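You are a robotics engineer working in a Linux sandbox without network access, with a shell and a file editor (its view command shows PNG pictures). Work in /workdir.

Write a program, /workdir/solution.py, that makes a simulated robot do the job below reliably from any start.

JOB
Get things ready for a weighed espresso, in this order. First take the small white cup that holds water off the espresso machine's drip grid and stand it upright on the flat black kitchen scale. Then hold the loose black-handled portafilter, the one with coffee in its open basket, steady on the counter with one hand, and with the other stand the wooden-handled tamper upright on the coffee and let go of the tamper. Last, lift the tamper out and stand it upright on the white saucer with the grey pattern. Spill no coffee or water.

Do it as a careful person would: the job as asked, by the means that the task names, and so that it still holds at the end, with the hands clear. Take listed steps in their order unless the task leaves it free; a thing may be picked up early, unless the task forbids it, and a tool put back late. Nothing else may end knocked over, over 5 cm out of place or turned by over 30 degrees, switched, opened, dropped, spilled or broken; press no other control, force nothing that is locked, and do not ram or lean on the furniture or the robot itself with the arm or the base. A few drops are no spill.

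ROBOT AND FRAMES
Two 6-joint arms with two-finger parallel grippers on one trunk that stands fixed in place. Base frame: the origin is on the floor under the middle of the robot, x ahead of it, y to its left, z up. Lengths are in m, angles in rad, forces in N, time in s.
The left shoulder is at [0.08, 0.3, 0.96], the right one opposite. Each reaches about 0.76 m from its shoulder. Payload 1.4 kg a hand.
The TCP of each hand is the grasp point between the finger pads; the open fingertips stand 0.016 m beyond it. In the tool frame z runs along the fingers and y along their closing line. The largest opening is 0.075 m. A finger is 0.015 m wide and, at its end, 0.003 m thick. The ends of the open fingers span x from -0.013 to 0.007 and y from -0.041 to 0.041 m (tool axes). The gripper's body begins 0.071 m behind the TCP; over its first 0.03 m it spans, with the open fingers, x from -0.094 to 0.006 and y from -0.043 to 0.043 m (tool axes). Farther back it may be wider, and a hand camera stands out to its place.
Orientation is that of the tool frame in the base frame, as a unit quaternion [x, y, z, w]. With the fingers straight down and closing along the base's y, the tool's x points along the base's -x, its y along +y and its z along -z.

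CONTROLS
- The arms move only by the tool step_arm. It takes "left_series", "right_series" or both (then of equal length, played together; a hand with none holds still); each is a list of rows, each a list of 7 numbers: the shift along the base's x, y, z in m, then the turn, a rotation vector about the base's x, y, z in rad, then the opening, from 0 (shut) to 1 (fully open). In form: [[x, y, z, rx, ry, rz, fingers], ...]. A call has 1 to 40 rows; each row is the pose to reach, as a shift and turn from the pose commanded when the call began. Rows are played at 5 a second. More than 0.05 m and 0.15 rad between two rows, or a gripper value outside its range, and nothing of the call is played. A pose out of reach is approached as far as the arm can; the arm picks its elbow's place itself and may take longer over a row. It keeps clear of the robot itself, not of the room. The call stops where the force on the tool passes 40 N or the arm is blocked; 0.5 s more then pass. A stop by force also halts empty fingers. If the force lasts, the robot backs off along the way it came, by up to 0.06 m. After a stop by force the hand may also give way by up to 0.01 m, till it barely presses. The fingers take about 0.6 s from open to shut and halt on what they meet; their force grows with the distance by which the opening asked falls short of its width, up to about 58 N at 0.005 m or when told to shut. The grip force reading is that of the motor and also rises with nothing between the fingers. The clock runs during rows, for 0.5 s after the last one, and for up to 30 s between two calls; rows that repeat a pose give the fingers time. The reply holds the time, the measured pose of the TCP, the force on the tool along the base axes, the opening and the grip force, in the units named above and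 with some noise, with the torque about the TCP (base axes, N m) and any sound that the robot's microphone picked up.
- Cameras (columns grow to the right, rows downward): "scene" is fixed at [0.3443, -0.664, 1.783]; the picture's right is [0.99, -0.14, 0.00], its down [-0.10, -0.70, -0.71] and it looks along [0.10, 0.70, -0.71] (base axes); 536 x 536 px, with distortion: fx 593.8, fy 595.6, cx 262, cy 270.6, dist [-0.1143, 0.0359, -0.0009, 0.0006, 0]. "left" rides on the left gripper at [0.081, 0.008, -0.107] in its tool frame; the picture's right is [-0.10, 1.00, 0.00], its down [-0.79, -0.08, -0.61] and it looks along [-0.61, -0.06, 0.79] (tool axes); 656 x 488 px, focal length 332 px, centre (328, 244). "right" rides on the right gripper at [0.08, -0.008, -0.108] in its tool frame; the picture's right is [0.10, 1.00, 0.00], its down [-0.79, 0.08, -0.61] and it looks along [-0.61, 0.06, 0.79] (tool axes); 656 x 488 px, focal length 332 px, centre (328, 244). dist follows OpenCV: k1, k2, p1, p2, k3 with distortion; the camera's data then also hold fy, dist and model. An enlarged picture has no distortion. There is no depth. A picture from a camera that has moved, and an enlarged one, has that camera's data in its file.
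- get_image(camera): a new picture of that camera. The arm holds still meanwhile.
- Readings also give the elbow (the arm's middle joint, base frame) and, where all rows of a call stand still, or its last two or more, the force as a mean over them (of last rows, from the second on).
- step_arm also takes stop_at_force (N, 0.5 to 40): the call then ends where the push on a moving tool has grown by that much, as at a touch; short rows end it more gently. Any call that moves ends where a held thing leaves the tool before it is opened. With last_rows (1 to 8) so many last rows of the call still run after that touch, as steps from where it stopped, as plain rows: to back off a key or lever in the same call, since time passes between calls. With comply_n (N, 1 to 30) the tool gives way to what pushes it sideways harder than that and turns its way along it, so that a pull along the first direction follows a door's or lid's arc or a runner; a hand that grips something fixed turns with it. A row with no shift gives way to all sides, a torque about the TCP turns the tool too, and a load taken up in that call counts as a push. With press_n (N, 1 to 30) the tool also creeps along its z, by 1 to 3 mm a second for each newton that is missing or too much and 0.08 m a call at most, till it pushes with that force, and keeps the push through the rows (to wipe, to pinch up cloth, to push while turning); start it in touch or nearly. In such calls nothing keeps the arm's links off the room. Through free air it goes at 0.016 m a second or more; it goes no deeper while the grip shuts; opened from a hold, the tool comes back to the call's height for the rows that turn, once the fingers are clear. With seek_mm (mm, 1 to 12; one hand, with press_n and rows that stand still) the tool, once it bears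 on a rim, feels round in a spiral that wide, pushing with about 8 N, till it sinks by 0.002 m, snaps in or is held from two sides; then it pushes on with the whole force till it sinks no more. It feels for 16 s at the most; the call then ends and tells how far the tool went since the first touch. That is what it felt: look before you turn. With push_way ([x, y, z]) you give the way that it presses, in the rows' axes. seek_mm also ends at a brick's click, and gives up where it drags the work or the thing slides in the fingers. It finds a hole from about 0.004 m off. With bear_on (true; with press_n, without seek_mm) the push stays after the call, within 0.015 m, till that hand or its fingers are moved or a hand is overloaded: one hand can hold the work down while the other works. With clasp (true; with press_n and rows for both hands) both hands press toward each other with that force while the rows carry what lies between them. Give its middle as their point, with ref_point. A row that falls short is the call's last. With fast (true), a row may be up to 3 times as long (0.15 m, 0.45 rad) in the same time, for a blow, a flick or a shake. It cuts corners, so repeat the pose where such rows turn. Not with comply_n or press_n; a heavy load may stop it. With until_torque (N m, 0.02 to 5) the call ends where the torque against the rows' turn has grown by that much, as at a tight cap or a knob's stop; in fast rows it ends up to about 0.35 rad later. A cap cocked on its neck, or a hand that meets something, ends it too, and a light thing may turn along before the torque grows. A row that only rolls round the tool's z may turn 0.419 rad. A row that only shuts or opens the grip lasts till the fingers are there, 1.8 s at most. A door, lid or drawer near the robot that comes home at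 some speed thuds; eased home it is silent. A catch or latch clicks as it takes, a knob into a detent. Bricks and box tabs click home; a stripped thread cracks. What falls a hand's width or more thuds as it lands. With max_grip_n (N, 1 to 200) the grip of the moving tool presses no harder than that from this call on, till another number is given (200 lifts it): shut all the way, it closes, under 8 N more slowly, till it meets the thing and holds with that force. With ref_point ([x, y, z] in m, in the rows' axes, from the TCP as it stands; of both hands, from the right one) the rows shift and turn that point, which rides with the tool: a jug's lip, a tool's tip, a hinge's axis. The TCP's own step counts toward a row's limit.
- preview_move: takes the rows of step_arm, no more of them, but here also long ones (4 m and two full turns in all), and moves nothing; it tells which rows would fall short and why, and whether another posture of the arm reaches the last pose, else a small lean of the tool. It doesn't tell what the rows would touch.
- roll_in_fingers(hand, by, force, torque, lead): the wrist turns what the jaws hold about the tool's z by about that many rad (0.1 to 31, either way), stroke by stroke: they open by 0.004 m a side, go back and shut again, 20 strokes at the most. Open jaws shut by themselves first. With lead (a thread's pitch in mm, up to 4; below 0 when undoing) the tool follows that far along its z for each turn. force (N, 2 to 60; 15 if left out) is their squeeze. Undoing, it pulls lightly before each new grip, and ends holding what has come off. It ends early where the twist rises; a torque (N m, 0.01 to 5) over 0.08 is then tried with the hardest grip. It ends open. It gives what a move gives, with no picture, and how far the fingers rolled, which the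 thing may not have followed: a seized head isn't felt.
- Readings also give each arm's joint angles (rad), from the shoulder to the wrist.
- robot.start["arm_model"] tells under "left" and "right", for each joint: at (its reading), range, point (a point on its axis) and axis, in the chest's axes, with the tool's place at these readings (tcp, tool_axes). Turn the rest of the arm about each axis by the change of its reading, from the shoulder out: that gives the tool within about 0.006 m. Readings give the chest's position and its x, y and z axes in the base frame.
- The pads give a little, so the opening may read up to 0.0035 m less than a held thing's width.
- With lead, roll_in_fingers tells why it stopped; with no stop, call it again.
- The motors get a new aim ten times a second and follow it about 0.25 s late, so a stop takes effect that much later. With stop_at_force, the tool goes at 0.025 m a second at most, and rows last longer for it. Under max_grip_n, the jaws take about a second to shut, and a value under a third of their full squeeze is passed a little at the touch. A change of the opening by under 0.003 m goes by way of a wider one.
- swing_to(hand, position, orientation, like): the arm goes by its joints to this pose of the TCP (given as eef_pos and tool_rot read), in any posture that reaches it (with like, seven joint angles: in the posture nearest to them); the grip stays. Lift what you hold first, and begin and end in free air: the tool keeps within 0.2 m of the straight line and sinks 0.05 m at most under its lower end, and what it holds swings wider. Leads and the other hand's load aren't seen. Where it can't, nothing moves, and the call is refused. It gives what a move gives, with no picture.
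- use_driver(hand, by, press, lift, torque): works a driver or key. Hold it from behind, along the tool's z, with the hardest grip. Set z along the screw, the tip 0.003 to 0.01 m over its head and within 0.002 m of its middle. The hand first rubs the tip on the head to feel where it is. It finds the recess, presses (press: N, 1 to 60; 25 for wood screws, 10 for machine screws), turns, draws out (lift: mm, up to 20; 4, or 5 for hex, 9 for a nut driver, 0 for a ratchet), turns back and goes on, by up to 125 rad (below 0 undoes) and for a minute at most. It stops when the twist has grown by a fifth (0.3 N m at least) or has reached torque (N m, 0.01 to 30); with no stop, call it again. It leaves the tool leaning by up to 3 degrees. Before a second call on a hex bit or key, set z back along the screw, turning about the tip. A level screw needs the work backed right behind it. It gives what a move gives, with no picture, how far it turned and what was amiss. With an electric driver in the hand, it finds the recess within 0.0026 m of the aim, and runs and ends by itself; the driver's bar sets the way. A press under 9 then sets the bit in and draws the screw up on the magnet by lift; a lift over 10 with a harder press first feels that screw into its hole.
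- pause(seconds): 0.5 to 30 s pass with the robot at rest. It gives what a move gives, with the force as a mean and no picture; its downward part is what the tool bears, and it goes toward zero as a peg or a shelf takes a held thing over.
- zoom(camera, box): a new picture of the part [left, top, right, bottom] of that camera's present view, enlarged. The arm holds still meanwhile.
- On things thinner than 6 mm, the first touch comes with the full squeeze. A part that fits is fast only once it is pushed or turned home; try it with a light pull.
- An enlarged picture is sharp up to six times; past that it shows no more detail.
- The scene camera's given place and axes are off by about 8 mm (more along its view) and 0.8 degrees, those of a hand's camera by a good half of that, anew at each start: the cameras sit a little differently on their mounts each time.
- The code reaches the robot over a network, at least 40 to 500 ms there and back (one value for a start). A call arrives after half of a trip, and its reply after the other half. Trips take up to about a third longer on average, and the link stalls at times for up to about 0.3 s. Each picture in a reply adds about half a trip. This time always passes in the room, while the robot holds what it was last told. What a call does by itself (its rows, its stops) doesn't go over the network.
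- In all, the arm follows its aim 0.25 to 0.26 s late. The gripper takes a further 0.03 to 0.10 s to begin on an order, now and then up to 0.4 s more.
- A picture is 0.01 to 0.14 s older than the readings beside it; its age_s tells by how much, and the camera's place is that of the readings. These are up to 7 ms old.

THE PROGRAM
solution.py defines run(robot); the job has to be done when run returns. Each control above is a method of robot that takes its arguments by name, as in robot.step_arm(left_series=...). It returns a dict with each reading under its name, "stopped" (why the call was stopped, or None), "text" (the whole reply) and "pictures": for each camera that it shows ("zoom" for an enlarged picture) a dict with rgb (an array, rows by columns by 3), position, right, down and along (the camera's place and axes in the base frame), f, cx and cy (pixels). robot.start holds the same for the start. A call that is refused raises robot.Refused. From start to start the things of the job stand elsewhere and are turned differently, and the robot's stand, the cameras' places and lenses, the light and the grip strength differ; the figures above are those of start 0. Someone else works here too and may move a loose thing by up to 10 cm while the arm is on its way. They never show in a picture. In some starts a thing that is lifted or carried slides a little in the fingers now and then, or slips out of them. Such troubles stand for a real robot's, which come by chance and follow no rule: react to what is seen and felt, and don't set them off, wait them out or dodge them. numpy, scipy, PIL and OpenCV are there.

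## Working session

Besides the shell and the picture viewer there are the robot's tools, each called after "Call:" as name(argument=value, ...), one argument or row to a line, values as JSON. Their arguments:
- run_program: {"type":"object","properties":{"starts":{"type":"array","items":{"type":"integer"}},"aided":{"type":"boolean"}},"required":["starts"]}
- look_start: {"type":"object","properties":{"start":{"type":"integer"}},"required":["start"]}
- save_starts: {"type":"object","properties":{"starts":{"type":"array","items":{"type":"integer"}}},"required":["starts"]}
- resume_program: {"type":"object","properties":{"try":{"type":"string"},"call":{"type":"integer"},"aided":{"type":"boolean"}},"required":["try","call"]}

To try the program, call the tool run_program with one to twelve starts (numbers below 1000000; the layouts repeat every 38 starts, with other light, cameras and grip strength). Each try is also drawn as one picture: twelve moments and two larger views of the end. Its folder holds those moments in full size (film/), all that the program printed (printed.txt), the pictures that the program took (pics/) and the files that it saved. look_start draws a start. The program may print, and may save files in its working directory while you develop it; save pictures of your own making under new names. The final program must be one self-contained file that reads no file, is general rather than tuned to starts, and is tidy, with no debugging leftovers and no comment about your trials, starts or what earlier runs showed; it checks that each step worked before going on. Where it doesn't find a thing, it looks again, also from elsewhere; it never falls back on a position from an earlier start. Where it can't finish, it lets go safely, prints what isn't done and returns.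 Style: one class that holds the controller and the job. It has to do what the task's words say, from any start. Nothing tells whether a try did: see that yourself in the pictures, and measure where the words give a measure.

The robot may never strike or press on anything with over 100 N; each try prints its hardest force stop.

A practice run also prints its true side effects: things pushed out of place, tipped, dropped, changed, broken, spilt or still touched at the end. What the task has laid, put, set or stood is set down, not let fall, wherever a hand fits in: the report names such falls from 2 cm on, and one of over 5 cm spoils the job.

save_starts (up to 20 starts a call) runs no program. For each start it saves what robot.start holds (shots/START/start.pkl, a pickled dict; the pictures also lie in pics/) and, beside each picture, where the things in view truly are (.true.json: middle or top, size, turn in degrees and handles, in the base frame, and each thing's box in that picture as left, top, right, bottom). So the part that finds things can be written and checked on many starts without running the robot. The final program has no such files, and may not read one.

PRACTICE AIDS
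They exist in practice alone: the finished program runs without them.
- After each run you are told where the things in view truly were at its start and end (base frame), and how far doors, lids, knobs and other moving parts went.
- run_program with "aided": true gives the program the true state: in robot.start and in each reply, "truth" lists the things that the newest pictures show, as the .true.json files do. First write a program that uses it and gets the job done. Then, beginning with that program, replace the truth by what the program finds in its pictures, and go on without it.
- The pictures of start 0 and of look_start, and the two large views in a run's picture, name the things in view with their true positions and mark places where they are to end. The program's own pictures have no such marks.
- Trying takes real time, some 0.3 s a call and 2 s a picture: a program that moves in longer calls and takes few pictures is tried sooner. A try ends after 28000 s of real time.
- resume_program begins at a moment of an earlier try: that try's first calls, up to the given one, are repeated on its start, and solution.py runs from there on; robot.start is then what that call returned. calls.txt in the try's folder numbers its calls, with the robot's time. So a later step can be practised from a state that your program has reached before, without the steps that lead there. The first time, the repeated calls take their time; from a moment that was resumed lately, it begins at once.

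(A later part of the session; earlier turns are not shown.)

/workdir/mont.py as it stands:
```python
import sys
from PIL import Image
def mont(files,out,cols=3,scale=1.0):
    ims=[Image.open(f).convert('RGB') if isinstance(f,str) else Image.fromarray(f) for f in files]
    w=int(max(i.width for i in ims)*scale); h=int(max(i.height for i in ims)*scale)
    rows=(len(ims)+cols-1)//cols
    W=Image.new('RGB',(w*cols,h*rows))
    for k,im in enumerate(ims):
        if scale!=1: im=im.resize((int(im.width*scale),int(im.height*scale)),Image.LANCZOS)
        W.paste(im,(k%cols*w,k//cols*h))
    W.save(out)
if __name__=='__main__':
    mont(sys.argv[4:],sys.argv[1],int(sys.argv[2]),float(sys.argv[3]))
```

View /workdir/runs/018_start10/film.png

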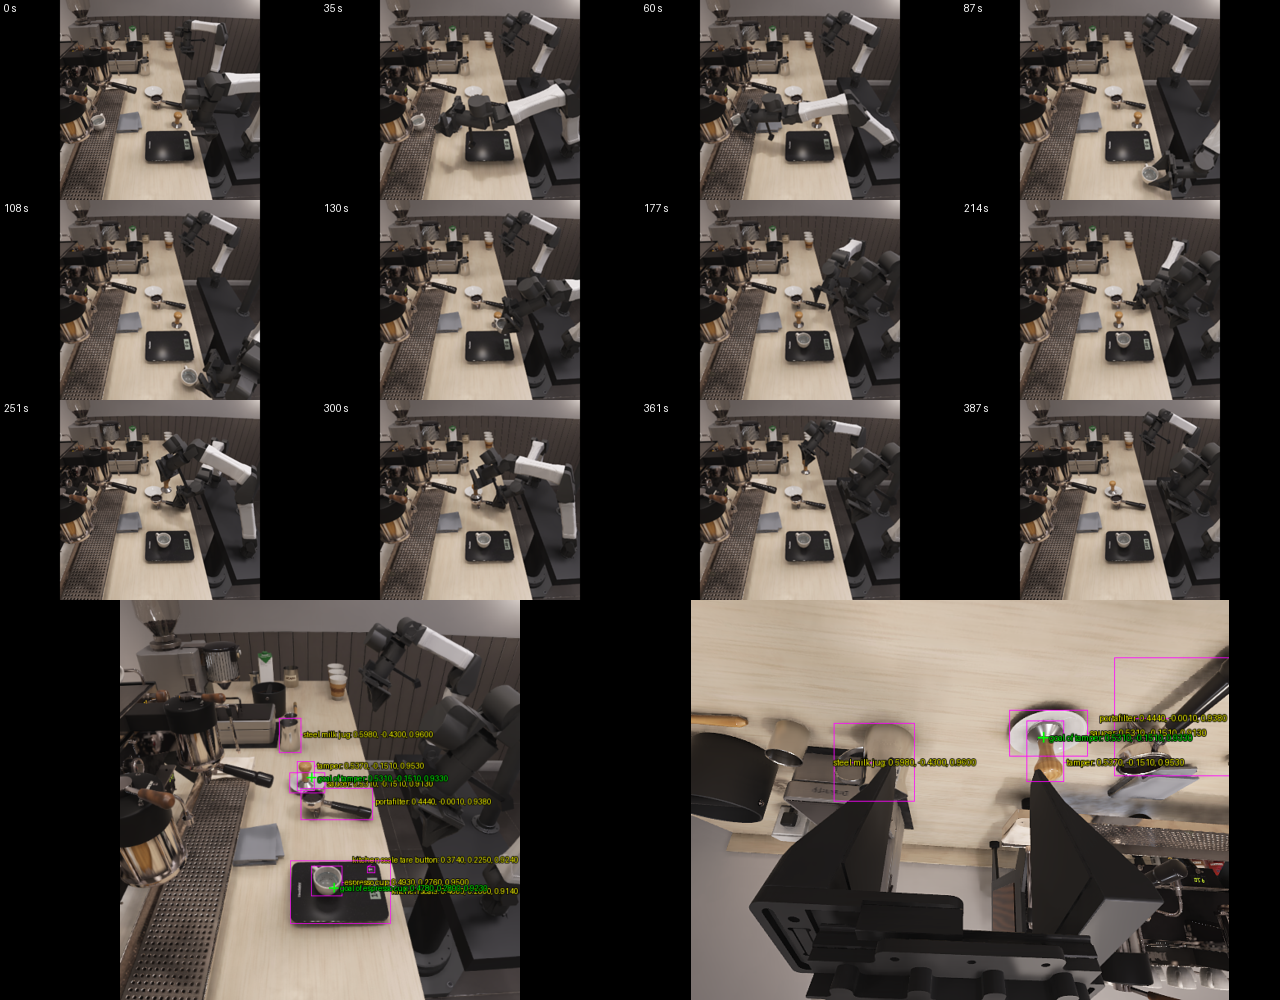

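```bash
cd /workdir && awk '/^hold 0.024$/{f=1} f' runs/018_start10/log.txt | awk '/plan tamper left None 0.0204/{exit} {print}' | cut -c1-175 | sed 's/espresso cup.*portafilter/PF/' | tail -n 95
```

```text
hold 0.024
hold 0.024 right 285
plan tamper left None 0.0243 pitch 40
take portafilter right (np.int64(0),) 0.0250
   #70 t201.5 r n20 d [  20.8  317.6 -114.1] p [0.3232, 0.0135, 1.0232] F [0.4, -3.3, -1.1] w 0.075 0.0   
  see 66 (#71) right portafilter [q0.88 v0.90] [q0.88 v0.90] [q0.89 v0.89] d [ -6.7   4.5 -12.6] r [ 0.9  1.6 -0.3] sd [2.  0.4 0.4]
     -> [ 0.5188 -0.0144  0.9706] err [ 4.8 -3.4 -2.4] tilt [ 0.3 -2. ] cam b [ 4.2 -5.6  1. ] w [-3.2 -1.7  1. ]
take portafilter right (np.int64(0),) 0.0250
   #72 t206.6 r n12 d [ 30.3  -6.7 -66.7] p [0.354, 0.0119, 0.9638] F [-1.5, 1.0, 2.3] w 0.075 0.0   
  see 67 (#73) right portafilter [q0.76 v1.00] [q0.74 v1.00] [q0.78 v1.00] d [ 0.2 -2.6 -0.3] r [ 0.4  0.2 -0.6] sd [1.  0.4 0.4]
  see 68 (#73) right portafilter [q0.76 v1.00] [q0.81 v1.00] [q0.77 v1.00] d [ 0.5 -2.5 -1.1] r [-1.5  0.8 -1.1] sd [1.  0.4 0.4]
     -> [ 0.5188 -0.0145  0.9705] err [ 4.8 -3.5 -2.5] tilt [ 0.3 -2. ] cam b [ 3.9 -3.8  1. ] w [-3.4 -1.8  1.2]
miss [ 0.5132 -1.1655 60.4424]
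   #74 t210.9 r n6 d [ 25.8  -5.  -15.4] p [0.378, 0.0049, 0.9456] F [-1.2, -0.9, 1.2] w 0.075 0.0   
  see 69 (#75) right portafilter [q0.93 v1.00] [q0.91 v1.00] [q0.92 v1.00] d [-0.2 -0.8  2.5] r [ 2.4 -1.1  0.2] sd [0.7 0.4 0.3]
     -> [ 0.5188 -0.0145  0.9705] err [ 4.8 -3.5 -2.5] tilt [ 0.2 -1.9] cam b [ 4.2 -3.3 -0.7] w [-4.  -1.5  1.1]
miss [-4.5719  2.0185 29.1297]
   #76 t214.4 r n6 d [ 27.6  -1.8 -10.2] p [0.4062, 0.0037, 0.9363] F [-2.0, -0.7, 1.2] w 0.075 0.0   
  see 70 (#77) right portafilter [q1.06 v0.97] [q1.06 v0.97] [q1.04 v0.97] d [1.1 1.  1.6] r [ 1.3 -1.1  0.6] sd [0.5 0.5 0.4]
     -> [ 0.5188 -0.0145  0.9704] err [ 4.8 -3.5 -2.6] tilt [ 0.2 -1.9] cam b [ 3.4 -4.3 -1.7] w [-4.2 -1.3  1.1]
miss [-0.0733  0.4425  0.2323]
   #78 t217.8 r n2 d [0. 0. 0.] p [0.4077, 0.0043, 0.9354] F [-2.2, -1.0, 0.7] w 0.024 50.3 {'max_grip_n': 200}  
** taken PF [0.444, -0.001, 0.938] y-98 t2 tamper [0.504, 0.136, 0.948] y-81 t0
take tamper left (np.int64(5), np.int64(20)) 0.0292
   #79 t221.3 l n12 d [ 121.6 -143.2  -64.1] p [0.4373, 0.1667, 1.0565] F [0.7, 0.0, 2.1] w 0.075 0.0   
  see 71 (#80) left tamper [q0.95 v0.63] [q0.96 v0.63] [q0.96 v0.63] d [ 5.3  2.8 -0.5] r [ 1.8 -0.9  0.9] sd [1.4 0.6 0.8]
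     -> [0.5082 0.1373 0.9054] err [4.2 1.3 0.4] tilt [0.1 0. ] cam b [-6.3 -7.4 10.2] w [-2.6 -4.3  1.3]
take tamper left (np.int64(5), np.int64(20)) 0.0292
   #81 t225.9 l n12 d [ 33.7  -0.9 -57.4] p [0.471, 0.163, 1.0002] F [0.2, -1.7, 1.8] w 0.075 0.1   
  see 72 (#82) left tamper [q0.85 v1.00] [q0.85 v1.00] [q0.85 v1.00] d [-2.6  0.5 -0.3] r [1.8 0.4 0.2] sd [0.7 0.4 0.4]
     -> [0.5081 0.1372 0.9054] err [4.1 1.2 0.4] tilt [0.1 0. ] cam b [-4.4 -6.8 10.5] w [-3.1 -4.3  1.2]
miss [ 1.8528 -3.7002 59.4841]
   #83 t229.6 l n6 d [ 21.1 -15.8 -14. ] p [0.4891, 0.1503, 0.9786] F [-4.2, 2.2, -1.2] w 0.075 0.2   
  see 73 (#84) left tamper [q0.82 v1.00] [q0.84 v1.00] [q0.82 v1.00] d [-1.8 -2.7  0.4] r [ 1.4  0.2 -3.1] sd [0.7 0.4 0.3]
     -> [0.508  0.137  0.9054] err [4.  1.  0.4] tilt [0.1 0.1] cam b [-2.9 -3.7 10.1] w [-3.5 -4.3  1. ]
miss [-1.0024 -1.5212 28.7682]
   #85 t233.2 l n6 d [ 20.8  -8.9 -17.9] p [0.5098, 0.1416, 0.9611] F [-3.1, 2.5, -0.8] w 0.075 0.1   
  see 74 (#86) left tamper [q0.73 v1.00] [q0.73 v1.00] [q0.73 v1.00] d [-1.2 -0.5  0.1] r [ 1.  0. -1.] sd [0.7 0.4 0.3]
  see 75 (#86) left tamper [q0.73 v1.00] [q0.75 v1.00] [q0.64 v1.00] d [-0.8 -0.6 -0.1] r [ 0.9 -0.1 -9.7] sd [0.7 0.4 0.3]
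     -> [0.508  0.137  0.9054] err [4.  1.  0.4] tilt [0.1 0.1] cam b [-2.  -2.9 10.2] w [-3.7 -4.3  1. ]
miss [ 0.4092 -1.5111 -0.1092]
   #87 t237.7 l n2 d [0. 0. 0.] p [0.5119, 0.1399, 0.9627] F [-4.2, 1.7, 0.1] w 0.0418 49.8 {'max_grip_n': 200}  
** taken PF [0.444, -0.001, 0.938] y-98 t2 tamper [0.505, 0.137, 0.948] y-81 t0
   #88 t240.5 l n10 d [-3.8  1.4 40.6] p [0.4975, 0.1454, 0.9744] F [-0.5, 0.7, -6.0] w 0.0418 50.1   
   #89 t243.0 l n8 d [17.2 -6.8 25.9] p [0.5128, 0.1395, 0.9944] F [1.8, -0.4, -5.1] w 0.0418 49.6   
  see 76 (#90) left tamper [q0.88 v0.87] [q0.88 v0.87] [q0.93 v0.87] d [ 3.  -0.5 -0.8] r [-0.2 -2.3  4.9] sd [0.5 0.3 0.2]
     -> [0.5101 0.1365 0.9368] err [ 5.1 -0.5  0.8] tilt [ 0.  -0.7] cam b [-2.3 -2.8 10.4] w [-3.7 -4.   0.9]
** lifted PF [0.444, -0.001, 0.938] y-98 t2 tamper [0.505, 0.137, 0.979] y-80 t0
bring [40.5188  0.    ] 0.0227
   #91 t248.7 l n16 d [-43.6 -94.2 118.1] p [0.4796, 0.0462, 1.1336] F [1.8, -0.3, 0.9] w 0.0418 50.2   
  see 77 (#92) left tamper [q0.86 v0.87] [q0.85 v0.87] [q0.86 v0.87] d [-2.3  0.3 -4.4] r [0.2 0.9 8.4] sd [0.4 0.4 0.2]
     -> [0.4743 0.0417 1.0729] err [ 7.3 -1.3  6.9] tilt [-2.2 -1. ] cam b [-2.4 -2.6 10.6] w [-4.3 -4.8  0.9]
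  see 78 (#94) scene portafilter [q0.86 v0.86] [q0.86 v0.86] [q0.83 v0.86] d [ -0.3 -11.9  -9.4] r [ 2.7  0.5 -1. ] sd [ 0.8 10.2  8.3]
     -> [ 0.5189 -0.0154  0.9707] err [ 4.9 -4.4 -2.3] tilt [-0.4 -1.9] cam b [-3.2  1.9  6.4] w [-0.2  0.3 -0.2]
   #95 t255.8 l n13 d [ 43.7 -59.8 -85.6] p [0.5192, -0.0116, 1.0461] F [4.5, -2.2, 1.6] w 0.0418 49.8   
  see 79 (#96) left tamper [q0.89 v0.87] [q0.90 v0.87] [q0.91 v0.87] d [ 1.8 -1.2  2.8] r [-0.6 -0.2  2.7] sd [0.3 0.4 0.2]
     -> [ 0.5148 -0.0133  0.9876] err [ 7.8 -0.3  5.6] tilt [0.2 0.5] cam b [-2.3 -2.7 10.6] w [-3.9 -4.4  0.9]
  see 80 (#97) left tamper [q0.90 v0.87] [q0.90 v0.87] [q0.89 v0.87] d [ 0.2 -0.   0.5] r [-0.1  0.   1. ] sd [0.4 0.4 0.2]
     -> [ 0.5149 -0.0134  0.9878] err [ 7.9 -0.4  5.8] tilt [0.2 0.5] cam b [-2.3 -2.7 10.6] w [-3.9 -4.4  0.9]
** over [ 4.8696 -1.603  16.9859] PF [0.444, -0.001, 0.938] y-98 t2 tamper [0.507, -0.013, 1.027] y-110 t3
   #98 t260.2 l n4 d [6.9 3.  0.3] p [0.5256, -0.0125, 1.0375] F [-1.7, 0.4, -2.4] w 0.0418 49.4   
   #99 t261.8 l n3 d [-7.4 -4.6  7.6] p [0.5222, -0.0136, 1.0391] F [5.4, -4.0, -0.3] w 0.0418 50.4   
   #100 t263.1 l n2 d [ 5.1  4.3 -2.3] p [0.5236, -0.013, 1.0392] F [7.5, -3.3, 0.2] w 0.0418 50.6   
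  see 81 (#101) left tamper [q0.90 v0.88] [q0.93 v0.87] [q0.89 v0.87] d [ 0.  -0.   0.5] r [-0.2 -0.2  1.1] sd [0.4 0.5 0.3]
     -> [ 0.5197 -0.0153  0.9814] err [8.7 1.7 5.4] tilt [-0.1 -0.1] cam b [-2.3 -2.7 10.6] w [-3.9 -4.4  0.9]
** over [-0.3513 -0.3002 10.7177] PF [0.444, -0.001, 0.938] y-98 t2 tamper [0.511, -0.017, 1.021] y-110 t2
   #102 t265.9 l n3 d [-3.9 -5.  -4.5] p [0.5235, -0.0151, 1.0337] F [6.0, -2.6, -0.1] w 0.0418 49.7   
   #103 t267.2 l n2 d [1.3 7.3 4.6] p [0.5234, -0.0122, 1.0344] F [4.5, -2.8, -2.2] w 0.0418 50.6   
   #104 t268.4 l n2 d [ 0.1 -2.9 -3.7] p [0.5232, -0.0128, 1.0341] F [5.3, -3.8, -0.4] w 0.0418 50.0   
  see 82 (#105) left tamper [q0.87 v0.87] [q0.87 v0.87] [q0.86 v0.87] d [ 0.3 -0.3  0.3] r [-0.  -0.4  0.2] sd [0.4 0.5 0.2]
     -> [ 0.5195 -0.0153  0.9766] err [8.5 1.7 5.6] tilt [-0.  -0.2] cam b [-2.3 -2.7 10.6] w [-3.9 -4.4  0.9]
** over [-0.3146 -0.2085  5.9378] PF [0.444, -0.001, 0.938] y-98 t2 tamper [0.511, -0.017, 1.016] y-110 t2
   #106 t271.9 l n6 d [-1.9 -2.6 -7.2] p [0.5221, -0.0144, 1.0336] F [7.2, -2.8, 0.9] w 0.0418 50.1   
  see 83 (#107) left tamper [q0.87 v0.87] [q0.88 v0.88] [q0.88 v0.87] d [-0.2 -0.1 -0.2] r [-0.2  0.3  2.7] sd [0.4 0.5 0.2]
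     -> [ 0.5187 -0.0173  0.9759] err [ 7.7 -0.3  4.9] tilt [-0.3 -0.6] cam b [-2.3 -2.7 10.6] w [-3.9 -4.4  0.9]
** in [0.1455 1.8213 5.2571] PF [0.444, -0.001, 0.938] y-98 t2 tamper [0.511, -0.017, 1.016] y-110 t2
   #108 t276.0 l n9 d [  3.6   5.2 -11.5] p [0.5243, -0.0131, 1.0326] F [5.0, -2.5, 2.2] w 0.0418 50.2   
   #109 t278.5 l n8 d [ -3.9  -3.7 -15.8] p [0.5238, -0.016, 1.0322] F [-3.3, 2.1, -0.5] w 0.0418 49.6   
  see 84 (#110) left tamper [q0.87 v0.85] [q0.89 v0.85] [q0.87 v0.85] d [-1.2  1.7  0.5] r [1.1 1.2 3.4] sd [0.4 0.5 0.2]
     -> [ 0.521  -0.0183  0.9747] err [ 8.  -0.3  2.7] tilt [-0.  -0.9] cam b [-2.3 -2.7 10.6] w [-4.  -4.4  0.9]
** in [-2.2786  2.5965  4.0973] PF [0.444, -0.001, 0.938] y-98 t2 tamper [0.513, -0.018, 1.016] y-110 t2
   #111 t283.4 l n12 d [  0.9   5.8 -10.9] p [0.527, -0.0157, 1.031] F [4.9, -3.0, 6.4] w 0.0418 49.5   
   #112 t286.4 l n11 d [ -8.5   0.2 -26.6] p [0.5274, -0.0188, 1.0303] F [-0.7, 2.0, 6.5] w 0.0418 50.2   
   #113 t289.5 l n11 d [ -2.7   8.8 -13.7] p [0.5295, -0.0171, 1.0295] F [-2.7, 2.5, 5.5] w 0.0418 50.5   
   #114 t292.6 l n11 d [ -9.8  -0.2 -12.6] p [0.5284, -0.0189, 1.0289] F [-3.1, 3.0, 8.2] w 0.0415 50.2   
  see 85 (#115) left tamper [q0.82 v0.86] [q0.85 v0.85] [q0.83 v0.86] d [-3.   3.1  0.1] r [2.2 2.4 2.9] sd [0.4 0.5 0.2]
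     -> [ 0.525  -0.0208  0.9711] err [7.  1.2 0.1] tilt [-0.2 -0.7] cam b [-2.3 -2.7 10.6] w [-4.  -4.5  0.9]
** in [-6.747   4.5393  0.6866] PF [0.444, -0.001, 0.939] y-98 t2 tamper [0.518, -0.022, 1.015] y-110 t2
   #116 t295.8 l n13 d [  0.    0.  -24.7] p [0.5297, -0.0198, 1.0311] F [0.3, 0.3, -0.5] w 0.0418 49.7 {'stop_at_force': 9} stopped in row 5 (left hand): the force on the too
** down PF [0.444, -0.001, 0.939] y-98 t2 tamper [0.519, -0.022, 1.015] y-110 t2
   #117 t297.2 l n2 d [0. 0. 0.] p [0.5291, -0.0191, 1.0306] F [-0.5, 1.2, -1.6] w 0.0747 0.1 {'max_grip_n': 200}  
   #118 t300.1 l n10 d [-31.2  36.3  33.3] p [0.5003, 0.0143, 1.0591] F [5.7, -3.0, 2.0] w 0.0747 0.1   
  see 86 (#119) left tamper [q0.73 v1.00] [q0.46 v1.00] [q0.89 v1.00] d [ 0.4  5.3 22.6] r [0.6 0.  6.9] sd [0.5 0.6 0.3]
     -> [ 0.5271 -0.0213  0.953 ] err [  8.1   0.7 -18. ] tilt [0. 0.] cam b [ -2.6  -5.8 -11.5] w [-4.2 -4.4  0.6]
** stood PF [0.444, -0.001, 0.939] y-98 t2 tamper [0.519, -0.022, 1.015] y-110 t2
```

```bash
cd /workdir/runs/018_start10 && ls pics | tail -50 | head -30 | tr '\n' ' ' && python3 /workdir/mont.py /tmp/a.png 2 0.9 fits/077_left_tamper.jpg fits/079_left_tamper.jpg fits/082_left_tamper.jpg fits/070_right_portafilter.jpg fits/086_left_tamper.jpg fits/078_scene_portafilter.jpg
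```

```text
119_left.json 119_left.png 120_left.json 120_left.png 124_left.json 124_left.png 129_left.json 129_left.png 131_left.json 131_left.png 134_left.json 134_left.png 140_left.json 140_left.png 145_left.json 145_left.png 147_left.json 147_left.png 148_scene.json 148_scene.png 153_scene.json 153_scene.png 154_left.json 154_left.png 155_right.json 155_right.png 157_right.json 157_right.png 159_right.json 159_right.png 
```

View /tmp/a.png

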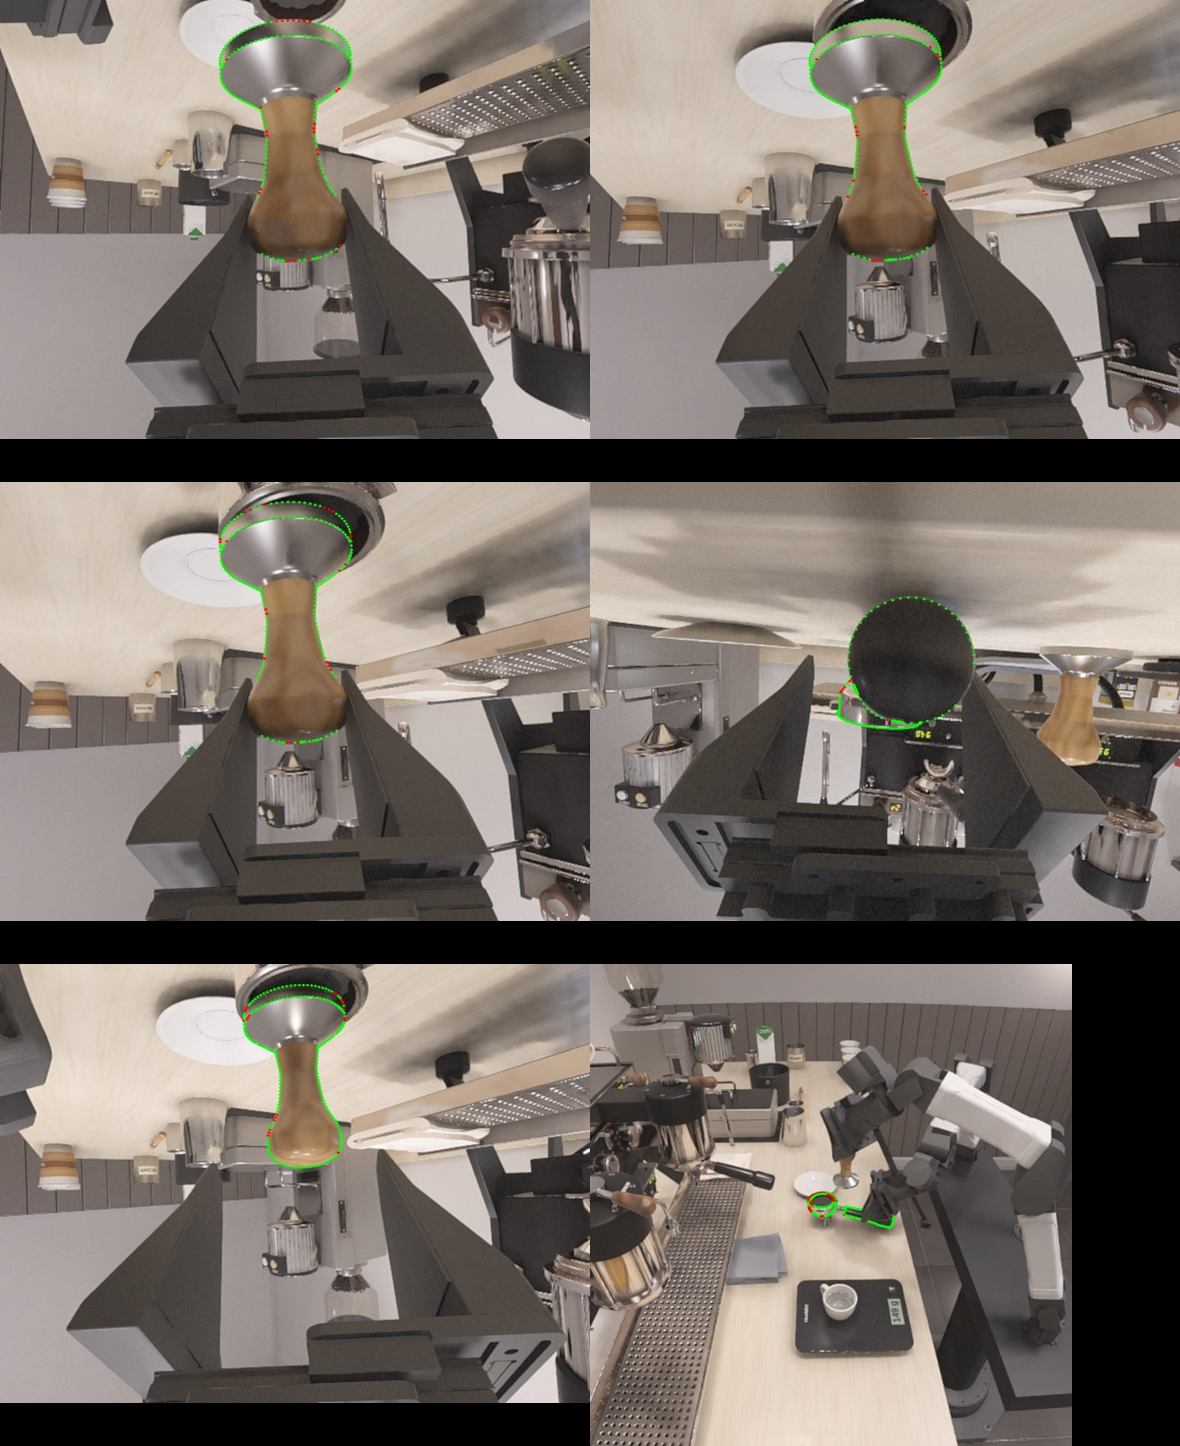

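```bash
cd /workdir && awk '/^hold 0.024$/{exit} {print}' runs/018_start10/log.txt | grep -v '^   #' | cut -c1-165 | sed 's/portafilter \[0.*//' | sed 's/ sd \[.*//; s/tilt \[[^]]*\]//' | head -n 150
```

```text
  see 1 (#3) scene machine [q0.90 v0.88] [q0.89 v0.88] [q0.89 v0.88] [0.7915 0.072  0.9004]
     -> [0.793  0.0717 0.9049] err [10.   1.7 -0.1]  cam b [-0.   0.   1.9] w [-0.1 -0.2 -0. ]
  see 2 (#3) scene scale [q0.97 v1.00] [q0.97 v1.00] [q0.89 v1.00] [0.4713 0.2755 0.8961]
     -> [0.4689 0.2781 0.9049] err [ 8.9 -1.9 -0.1]  cam b [ 0.  -0.   5.6] w [-0.1  0.1  0. ]
  see 3 (#3) scene saucer [q0.91 v1.00] [q0.92 v1.00] [q0.90 v1.00] [ 0.5467 -0.1563  0.9047]
     -> [ 0.5466 -0.1563  0.905 ] err [15.6 -5.3 -0. ]  cam b [0.  0.  5.5] w [-0.1  0.1  0. ]
  see 4 (#3) scene tamper [q0.83 v1.00] [q0.85 v1.00] [q0.84 v1.00] [0.4167 0.1378 0.9045]
     -> [0.4165 0.1375 0.905 ] err [10.5 -3.5  0. ]  cam b [0. 0. 5.] w [-0.2  0.1  0. ]
  see 5 (#3) scene portafilter [q0.87 v1.00] [q0.85 v0.99] [q0.85 v1.00] [ 0.5264 -0.0213  0.9665]
     -> [ 0.5261 -0.0165  0.9724] err [12.1 -5.5 -0.6]  cam b [0.  0.  5.1] w [-0.2  0.1  0. ]
  see 6 (#4) left scale 
  see 7 (#4) left scale 
  see 8 (#4) left tamper [q1.00 v0.46] [q1.00 v0.46] [q1.00 v0.46] d [-26.8  18.6 -22. ] r [3.3 5.6 0.8]
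     -> [0.4086 0.1413 0.9049] err [ 2.6  0.3 -0.1]  cam b [ 3.  -3.2  8. ] w [-2.3 -3.7  0.1]
  see 9 (#4) left portafilter [q0.82 v0.80] [q0.84 v0.80] [q0.82 v0.80] d [-3.   2.1 -4.1] r [ 0.4  4.  -4.1]
     -> [ 0.5214 -0.0113  0.9719] err [ 7.4 -0.3 -1.1]  cam b [ 0.5 -3.6  4.1] w [-2.9 -5.1  0.7]
  see 10 (#4) left cup [q0.73 v1.00] [q0.73 v1.00] [q0.58 v1.00] [0.7687 0.2499 1.009 ]
  see 11 (#4) left cup [q0.72 v1.00] [q0.70 v1.00] [q0.74 v1.00] [0.77   0.2496 1.0088]
  see 12 (#4) left cup [q0.71 v1.00] [q0.72 v1.00] [q0.75 v1.00] [0.7687 0.2501 1.009 ]
     -> [0.7691 0.249  1.005 ] err [-4.4  1.6  0. ]  cam b [ 1.1 -3.3  4. ] w [-3.1 -4.6  0.7]
  see 13 (#5) right saucer [q1.00 v1.00] [q1.00 v1.00] [q1.00 v1.00] d [-4.  11.   8.4] r [ 2.7 -1.3 14.7]
     -> [ 0.5362 -0.1543  0.905 ] err [ 5.2 -3.3  0. ]  cam b [ 2.6 -0.3 -1.4] w [-2.4  0.4 -0.3]
  see 14 (#5) right portafilter [q0.86 v0.75] [q0.87 v0.75] [q0.86 v0.74] d [ 6.1 -2.9  0.9] r [-1.   2.6  1.5]
     -> [ 0.5218 -0.0119  0.9717] err [ 7.8 -0.9 -1.3]  cam b [-0.3  1.2 -5.9] w [-2.4 -0.7  0.1]
  see 15 (#5) right cup [q0.59 v0.88] [q0.59 v0.89] [q0.58 v0.91] d [ 11.2 -15.8   5.6] r [ 0.1 -0.5 -6.9]
  see 16 (#5) right cup [q0.60 v0.91] [q0.54 v0.89] [q0.58 v0.91] d [ 16.1 -11.    4.6] r [ 0.3 -0.5 -6.4]
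plan cup left [0.3948 0.45   0.905 ] 0.0190 pitch 5
take cup left (np.int64(4), np.int64(6)) 0.0229
  see 17 (#7) left cup [q0.80 v0.82] [q0.82 v0.82] [q0.81 v0.82] d [ 19.4  -4.9 -10.1] r [-2.2 -0.2 -0.2]
     -> [0.782  0.2487 1.0048] err [ 8.5  1.3 -0.2]  cam b [-4.3 -2.6 14.4] w [-2.1 -4.6  0.7]
take cup left (np.int64(5), np.int64(7)) 0.0193
  see 18 (#9) left cup [q0.86 v1.00] [q0.87 v1.00] [q0.86 v1.00] d [-1.4 -2.7 -1.2] r [-0.2 -0.6 -0.6]
     -> [0.7818 0.2487 1.0048] err [ 8.3  1.3 -0.2]  cam b [-3.2 -0.4 15.8] w [-2.  -4.5  0.8]
take cup left (np.int64(5), np.int64(7)) 0.0194
  see 19 (#10) left machine [q0.73 v0.26] [q0.74 v0.26] [q0.79 v0.26] d [12.  -2.6  0.9] r [-1.4  0.1  2.8]
  see 20 (#10) left machine [q0.72 v0.25] [q0.72 v0.25] [q0.70 v0.25] d [11.2  4.2 -1. ] r [-0.3 -1.5 -0.1]
     -> [0.7874 0.0699 0.905 ] err [ 4.4 -0.1 -0. ]  cam b [-6.8  0.3 16.4] w [-1.6 -4.2 -0.4]
  see 21 (#12) left cup [q0.83 v0.74] [q0.83 v0.75] [q0.83 v0.75] d [-0.9 -1.9 -1. ] r [ 0.2 -0.6 -0.1]
     -> [0.7782 0.2474 1.0049] err [ 4.7  0.  -0.1]  cam b [-5.8  2.  17.4] w [-1.7 -4.1 -0.5]
miss [ 2.0106 -2.8523 55.5305]
  see 22 (#14) left cup [q0.86 v0.63] [q0.84 v0.62] [q0.87 v0.62] d [ 0.8 -0.6 -0. ] r [ 0.5 -1.   1. ]
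     -> [0.7782 0.2474 1.0049] err [ 4.8 -0.  -0.1]  cam b [-6.   2.7 17.6] w [-1.8 -4.  -0.6]
miss [ 0.1476  0.0149 30.8155]
miss [-3.5752  1.9739 -0.6652]
** taken espresso cup [0.778, 0.235, 1.032] y-80 t0 
  see 23 (#22) left cup [q0.49 v0.54] [q0.53 v0.60] [q0.54 v0.52] d [ 0.4 -6.3 -4.4] r [-1.8  0.2  5.6]
  see 24 (#22) left cup [q0.47 v0.55] [q0.40 v0.59] [q0.55 v0.59] d [ 6.7 -6.4  0.2] r [-5.1 -3.9 -0.8]
** lifted espresso cup [0.763, 0.237, 1.044] y-79 t2 
bring [84.1321  0.    ] 0.0229
  see 25 (#24) left cup [q0.90 v0.59] [q0.88 v0.60] [q0.88 v0.60] d [ 6.7 -2.1  1.7] r [ 0.2 -0.4  2.9]
     -> [0.5897 0.3438 1.0295] err [-0.6  4.7 -2.5]  cam b [-10.1   4.5  16.3] w [-1.7 -3.9 -0.6]
  see 26 (#26) left cup [q0.83 v0.58] [q0.85 v0.59] [q0.83 v0.59] d [ 2.  -0.5  0.4] r [-0.5 -2.5  6.3]
     -> [0.41   0.4321 0.9916] err [ 2.4  2.9 -0.4]  cam b [-10.6   4.7  16.2] w [-1.6 -3.6 -0.7]
  see 27 (#28) left cup [q0.74 v0.47] [q0.72 v0.49] [q0.73 v0.47] d [-0.3 -0.5 -0.3] r [-0.7 -0.5  8. ]
  see 28 (#28) left cup [q0.72 v0.47] [q0.74 v0.48] [q0.72 v0.46] d [-0.1 -0.2 -0.2] r [-0.  -0.8  8.5]
     -> [0.3944 0.4488 0.9246] err [1.1 2.4 0.6]  cam b [-10.6   4.7  16.2] w [-1.6 -3.6 -0.8]
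** down 0.0087 of 0.0143 espresso cup [0.396, 0.439, 0.932] y-81 t4 
** down espresso cup [0.396, 0.439, 0.932] y-81 t4 
  see 29 (#35) left cup [q0.87 v0.70] [q0.90 v0.70] [q0.92 v0.70] d [-2.7  1.5  0.2] r [-3.4 -0.1 12.4]
     -> [0.3968 0.4507 0.905 ] err [ 1.5 -1.7  0. ]  cam b [-8.6  3.2 16.1] w [-0.  -3.5 -2.4]
** stood espresso cup [0.397, 0.442, 0.932] y-81 t0 
plan cup left None 0.0190 pitch 37
take cup left (np.int64(1), np.int64(19)) 0.0233
  see 30 (#37) left cup [q0.68 v1.00] [q0.70 v1.00] [q0.59 v1.00] d [-12.9 -17.    8. ] r [0.8 3.3 4.6]
  see 31 (#37) left cup [q0.65 v1.00] [q0.72 v1.00] [q0.67 v1.00] d [-11.9 -18.    7.6] r [ 0.4  3.3 -3.4]
   MOVED cup [-0.0129 -0.017   0.008   0.0139  0.0584  0.0811]
     -> [0.3881 0.4336 0.905 ] err [ -7.3 -18.8   0. ]  cam b [-8.9  3.8  6.4] w [-0.2 -5.2 -2.4]
take cup left (np.int64(1), np.int64(19)) 0.0233
  see 32 (#38) left machine [q0.76 v0.60] [q0.76 v0.60] [q0.74 v0.61] d [-48.8 -46.   12.5] r [-1.5  1.1 -5.1]
  see 33 (#38) left machine [q0.76 v0.60] [q0.81 v0.60] [q0.79 v0.60] d [-26.2 -58.3  19.9] r [-1.6 -0.9 -3.2]
   MOVED machine [-0.0488 -0.046   0.0125 -0.0255  0.0196 -0.0893]
     -> [0.74   0.0252 0.9053] err [-43.  -44.8   0.3]  cam b [-8.5  3.5  7.2] w [ 1.1 -4.9 -2.2]
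  see 34 (#40) left cup [q0.72 v1.00] [q0.61 v1.00] [q0.75 v1.00] d [ 1.9  3.2 -0.9] r [ 0.7 -1.9 -4.9]
  see 35 (#40) left cup [q0.72 v1.00] [q0.63 v0.99] [q0.60 v0.99] d [ 3.   2.8 -1. ] r [ 0.8 -2.  -5.7]
     -> [0.3875 0.4364 0.9049] err [ -7.8 -15.9  -0.1]  cam b [-9.9  0.7  8.4] w [ 0.8 -4.4 -2. ]
miss [ 2.726   2.6262 58.5308]
  see 36 (#42) left cup [q0.79 v1.00] [q0.72 v1.00] [q0.78 v1.00] d [ 1.6  2.5 -0.3] r [ 0.6 -1.4 -2.3]
  see 37 (#42) left cup [q0.74 v1.00] [q0.77 v1.00] [q0.82 v1.00] d [ 1.7  2.5 -0.4] r [ 0.5 -1.6 14. ]
     -> [0.3875 0.4364 0.9049] err [ -7.9 -16.   -0.1]  cam b [-11.1  -1.7   8.8] w [ 0.6 -4.  -1.7]
miss [ 1.1404  2.1306 29.5494]
  see 38 (#45) left cup [q0.80 v1.00] [q0.82 v1.00] [q0.84 v1.00] d [-0.2  2.9 -0.8] r [0.3 0.4 1.8]
     -> [0.3876 0.4365 0.9049] err [ -7.8 -15.8  -0.1]  cam b [-11.1  -4.1   9.6] w [ 0.6 -4.1 -1.5]
miss [ 2.4183 -0.1558  0.1429]
** taken espresso cup [0.396, 0.441, 0.932] y-81 t0 
  see 39 (#48) left cup [q0.85 v0.64] [q0.80 v0.62] [q0.84 v0.63] d [-0.3 -0.5 -0.1] r [ 1.5  1.2 -0.8]
     -> [0.3707 0.4439 0.9184] err [ -8.6 -14.5   1.4]  cam b [-11.1  -4.1   9.6] w [ 0.6 -4.1 -1.5]
** lifted espresso cup [0.381, 0.448, 0.944] y-81 t1 
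bring [87.3479  0.    ] 0.0190
  see 40 (#50) left cup [q0.89 v0.62] [q0.94 v0.63] [q0.92 v0.64] d [ 0.7  1.4 -0.8] r [-0.3  2.4 -1. ]
     -> [0.4    0.2858 1.0205] err [-7.  -2.  -0.5]  cam b [-11.2  -4.    9.6] w [ 0.2 -4.3 -1.5]
  see 41 (#51) left scale [q1.00 v0.50] [q1.00 v0.50] [q1.00 v0.50] d [-6.4  3.6 -3. ] r [ 2.7  0.5 -1.5]
     -> [0.4633 0.2806 0.9049] err [ 3.3  0.6 -0.1]  cam b [-7.  -5.1 12. ] w [-0.9 -4.6 -0.9]
  see 42 (#53) left cup [q0.81 v0.62] [q0.78 v0.64] [q0.65 v0.63] d [ 0.3 -0.5 -0.3] r [-0.5  1.6 -0.9]
     -> [0.4803 0.2815 0.9504] err [-1.7 -4.3  0.4]  cam b [-7.  -5.1 12. ] w [-0.9 -4.6 -0.9]
  see 43 (#55) left cup [q0.98 v0.63] [q0.98 v0.62] [q0.98 v0.63] d [ 0.2  0.1 -0.2] r [ 0.4  0.1 -1.5]
     -> [0.48   0.2794 0.9291] err [-1.9 -5.4  1.1]  cam b [-7.  -5.1 12. ] w [-0.9 -4.6 -0.9]
** down 0.0067 of 0.0122 espresso cup [0.493, 0.276, 0.951] y-48 t2 
** down espresso cup [0.493, 0.276, 0.951] y-48 t2 
  see 44 (#60) left cup [q0.81 v1.00] [q0.83 v1.00] [q0.70 v1.00] d [ 0.4  1.2 -1.4] r [ 1.4 -2.3 -0.3]
     -> [0.4844 0.2801 0.9228] err [-1.6 -3.7 -0.2]  cam b [-5.8 -5.1 14. ] w [-1.5 -3.6 -0.9]
** stood espresso cup [0.493, 0.276, 0.95] y-48 t0 
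hold 0.016
hold 0.016 left 393
plan tamper right [ 0.3963 -0.15    0.905 ] 0.0246 pitch 52
take tamper right (np.int64(5), np.int64(25)) 0.0296
  see 45 (#63) right tamper [q0.83 v0.72] [q0.83 v0.72] [q0.83 v0.72] d [-12.7  -0.3   1.2] r [-0.4  1.6 -3.2]
     -> [0.4097 0.1395 0.9052] err [ 3.7 -1.5  0.2]  cam b [ 6.5 -0.5 -7.6] w [-2.3 -1.7  0.5]
take tamper right (np.int64(5), np.int64(25)) 0.0296
  see 46 (#65) right tamper [q0.16 v1.00] [q0.19 v1.00] [q0.17 v1.00] d [-0.7  2.6  3.2] r [ 0.2 -0.4 -2.7]
  see 47 (#65) right tamper [q0.22 v1.00] [q0.20 v1.00] [q0.24 v1.00] d [ 0.9 10.5 17.3] r [  0.1   2.2 -10.1]
TROUBLE the tamper is not where it was
  see 48 (#67) scene machine [q0.89 v0.89] [q0.90 v0.89] [q0.88 v0.88] d [31.8 37.2  2. ] r [-0.2  0.5  3.3]
   MOVED machine [ 0.0318  0.0372  0.002  -0.0033  0.0088  0.057 ]
     -> [0.7842 0.0696 0.9053] err [ 1.2 -0.4  0.3]  cam b [-1.8  2.2  6.8] w [-0.1  0.2 -0.3]
  see 49 (#67) scene scale [q0.98 v0.98] [q0.98 v0.98] [q0.94 v1.00] d [ 0.1 -2.4 -3.9] r [-0.4 -0.3  0.5]
     -> [0.4626 0.2802 0.9048] err [ 2.6  0.2 -0.2]  cam b [-1.5  2.2  7.9] w [-0.   0.2 -0.3]
  see 50 (#67) scene saucer [q1.00 v0.83] [q1.00 v0.82] [q1.00 v0.82] d [ 1.4 -3.2 -1.1] r [-0.9  0.2  3.6]
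     -> [ 0.5372 -0.1522  0.9051] err [ 6.2 -1.2  0.1]  cam b [-1.5  1.8  8.3] w [ 0.   0.2 -0.3]
  see 51 (#67) scene tamper [q0.03 v0.72] [q0.03 v0.82] [q0.00 v0.72] d [ 6.8 12.5 -7.8] r [ 0.2 -0.7  0.4]
  see 52 (#67) scene tamper [q0.05 v0.80] [q0.03 v0.80] [q0.04 v0.81] d [-6.2 26.4 -3.1] r [ 0.6  0.5 -2.9]
  see 53 (#67) scene portafilter [q0.89 v1.00] [q0.89 v1.00] [q0.89 v1.00] d [-0.4 -6.9 -5.4] r [ 1.7 -0.6  0.2]
     -> [ 0.5198 -0.014   0.9708] err [ 5.8 -3.  -2.2]  cam b [-1.2  2.5  8.4] w [-0.   0.3 -0.3]
  see 54 (#67) scene cup [q0.91 v1.00] [q0.88 v1.00] [q0.71 v1.00] d [ 4.8 10.9 10.4] r [ 0.6 -0.4  2.7]
     -> [0.4863 0.2818 0.9228] err [ 0.3 -2.  -0.2]  cam b [-2.2  1.6  7.2] w [-0.1  0.3 -0.4]
  see 55 (#68) left scale [q1.00 v0.73] [q1.00 v0.73] [q1.00 v0.73] d [-7.7 -1.2  2.3] r [ 1.2  0.6 -1.7]
     -> [0.4611 0.2796 0.9049] err [ 1.1 -0.4 -0.1]  cam b [ 0.2 -3.2 11.8] w [-1.9 -4.   0.6]
  see 56 (#68) left tamper [q0.08 v0.94] [q0.02 v0.74] [q0.02 v0.75] d [11.6 24.   5.3] r [ 1.5 -1.  -4.1]
  see 57 (#68) left tamper [q0.09 v0.93] [q0.19 v0.93] [q0.16 v0.88] d [20.2 29.8  9.3] r [ 1.2  0.2 -5.6]
  see 58 (#68) left portafilter [q0.81 v0.71] [q0.78 v0.71] [q0.76 v0.71] d [-4.1  6.1  0.7] r [ 1.1  2.1 -2.2]
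     -> [ 0.5184 -0.0136  0.9709] err [ 4.4 -2.6 -2.1]  cam b [-1.2 -4.4 11.1] w [-2.1 -4.3  0.9]
  see 59 (#68) left cup [q0.70 v1.00] [q0.76 v1.00] [q0.73 v1.00] d [ 3.1  2.8 -1.3] r [ 0.6  2.8 -2.5]
  see 60 (#68) left cup [q0.72 v1.00] [q0.73 v1.00] [q0.70 v0.92] d [ 2.4  2.8 -0.6] r [0.7 2.6 5.2]
     -> [0.487  0.2824 0.9229] err [ 1.  -1.4 -0.1]  cam b [-3.7 -5.8  9.7] w [-2.1 -4.8  1. ]
  see 61 (#69) right saucer [q1.00 v1.00] [q1.00 v1.00] [q1.00 v1.00] d [11.4  0.1  3.3] r [ 0.5 -2.1  4. ]
     -> [ 0.5359 -0.1533  0.9052] err [ 4.9 -2.3  0.2]  cam b [ 1.9 -0.8 -8.3] w [-2.7 -0.8  0.9]
  see 62 (#69) right portafilter [q0.81 v0.82] [q0.83 v0.82] [q0.83 v0.82] d [ 3.7  1.2 -2.1] r [-0.6  0.4  1.8]
     -> [ 0.5189 -0.0145  0.971 ] err [ 4.9 -3.5 -2. ]  cam b [-0.5 -1.  -7.8] w [-2.6 -0.9  0.7]
  see 63 (#67) scene tamper [q0.04 v0.75] [q0.04 v0.75] [q0.04 v0.74] d [-4.9 13.7 -6.1] r [ 0.  -0.   0.1]
  see 64 (#67) scene tamper [q0.02 v0.77] [q0.05 v0.87] [q0.05 v0.88] d [ 8.6 20.7 -2.6] r [1.4 0.2 3.9]
  see 65 (#67) scene tamper [q0.85 v1.00] [q0.84 v1.00] [q0.84 v1.00] d [99.5  2.4  5.5] r [ 1.1 -0.2 -0.9]
   MOVED tamper [ 0.0995  0.0024  0.0055  0.0198 -0.0034 -0.0161]
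     -> [0.507  0.137  0.9053] err [3.  1.  0.3]  cam b [-2.7  0.8  6.6] w [-0.1  0.3 -0.3]
```

```bash
cd /workdir/dev && head -c 600 ../runs/018_start10/calls.txt; echo; grep -n "^9[0-9]\b" ../runs/018_start10/calls.txt | cut -c1-150 | head; ls ../runs/018_start10/ ../runs/018_start10/pics | head -30; cat ../runs/018_start10/pics/119_left.json | head -c 900; du -sh ../runs; df -h /workdir | tail -1
```

```text
1 4.0 s step_arm
2 7.9 s step_arm
3 8.2 s get_image
4 8.8 s get_image
5 9.3 s get_image
6 34.7 s step_arm
7 35.1 s get_image
8 38.9 s step_arm
9 39.2 s get_image
10 40.7 s get_image
11 46.8 s step_arm
12 47.1 s get_image
13 50.2 s step_arm
14 50.6 s get_image
15 53.9 s step_arm
16 55.2 s step_arm
17 56.6 s step_arm
18 57.0 s get_image
19 60.1 s step_arm
20 62.4 s step_arm
21 64.4 s step_arm
22 64.8 s get_image
23 72.6 s step_arm
24 73.0 s get_image
25 79.9 s step_arm
26 80.2 s get_image
27 83.7 s step_arm
28 84.0 s get_image
29 87.3 s step_arm
30 87.6 s get_image
31 90.3 s step_arm
32 91.4 s s
90:90 243.3 s get_image
91:91 248.7 s step_arm
92:92 249.0 s get_image
93:93 250.5 s get_image
94:94 251.1 s get_image
95:95 255.8 s step_arm
96:96 256.2 s get_image
97:97 257.6 s get_image
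98:98 260.2 s step_arm
99:99 261.8 s step_arm
../runs/018_start10/:
calls.txt
film
film.png
fits
log.txt
moves.pkl
pics
printed.txt
rec.pkl
solution.py

../runs/018_start10/pics:
000_left.json
000_left.png
000_right.json
000_right.png
000_scene.json
000_scene.png
004_scene.json
004_scene.png
005_left.json
005_left.png
006_right.json
006_right.png
009_left.json
009_left.png
011_left.json
011_left.png
012_left.json
{"position": [0.4411, 0.0962, 1.0712], "right": [0.815, 0.5769, 0.0537], "down": [0.0525, -0.1659, 0.9847], "along": [0.577, -0.7998, -0.1655], "f": 332.1, "cx": 328.0, "cy": 244.0, "age_s": 0.09}741M	../runs
/dev/vda        252G  2.5G   79G   4% /
```

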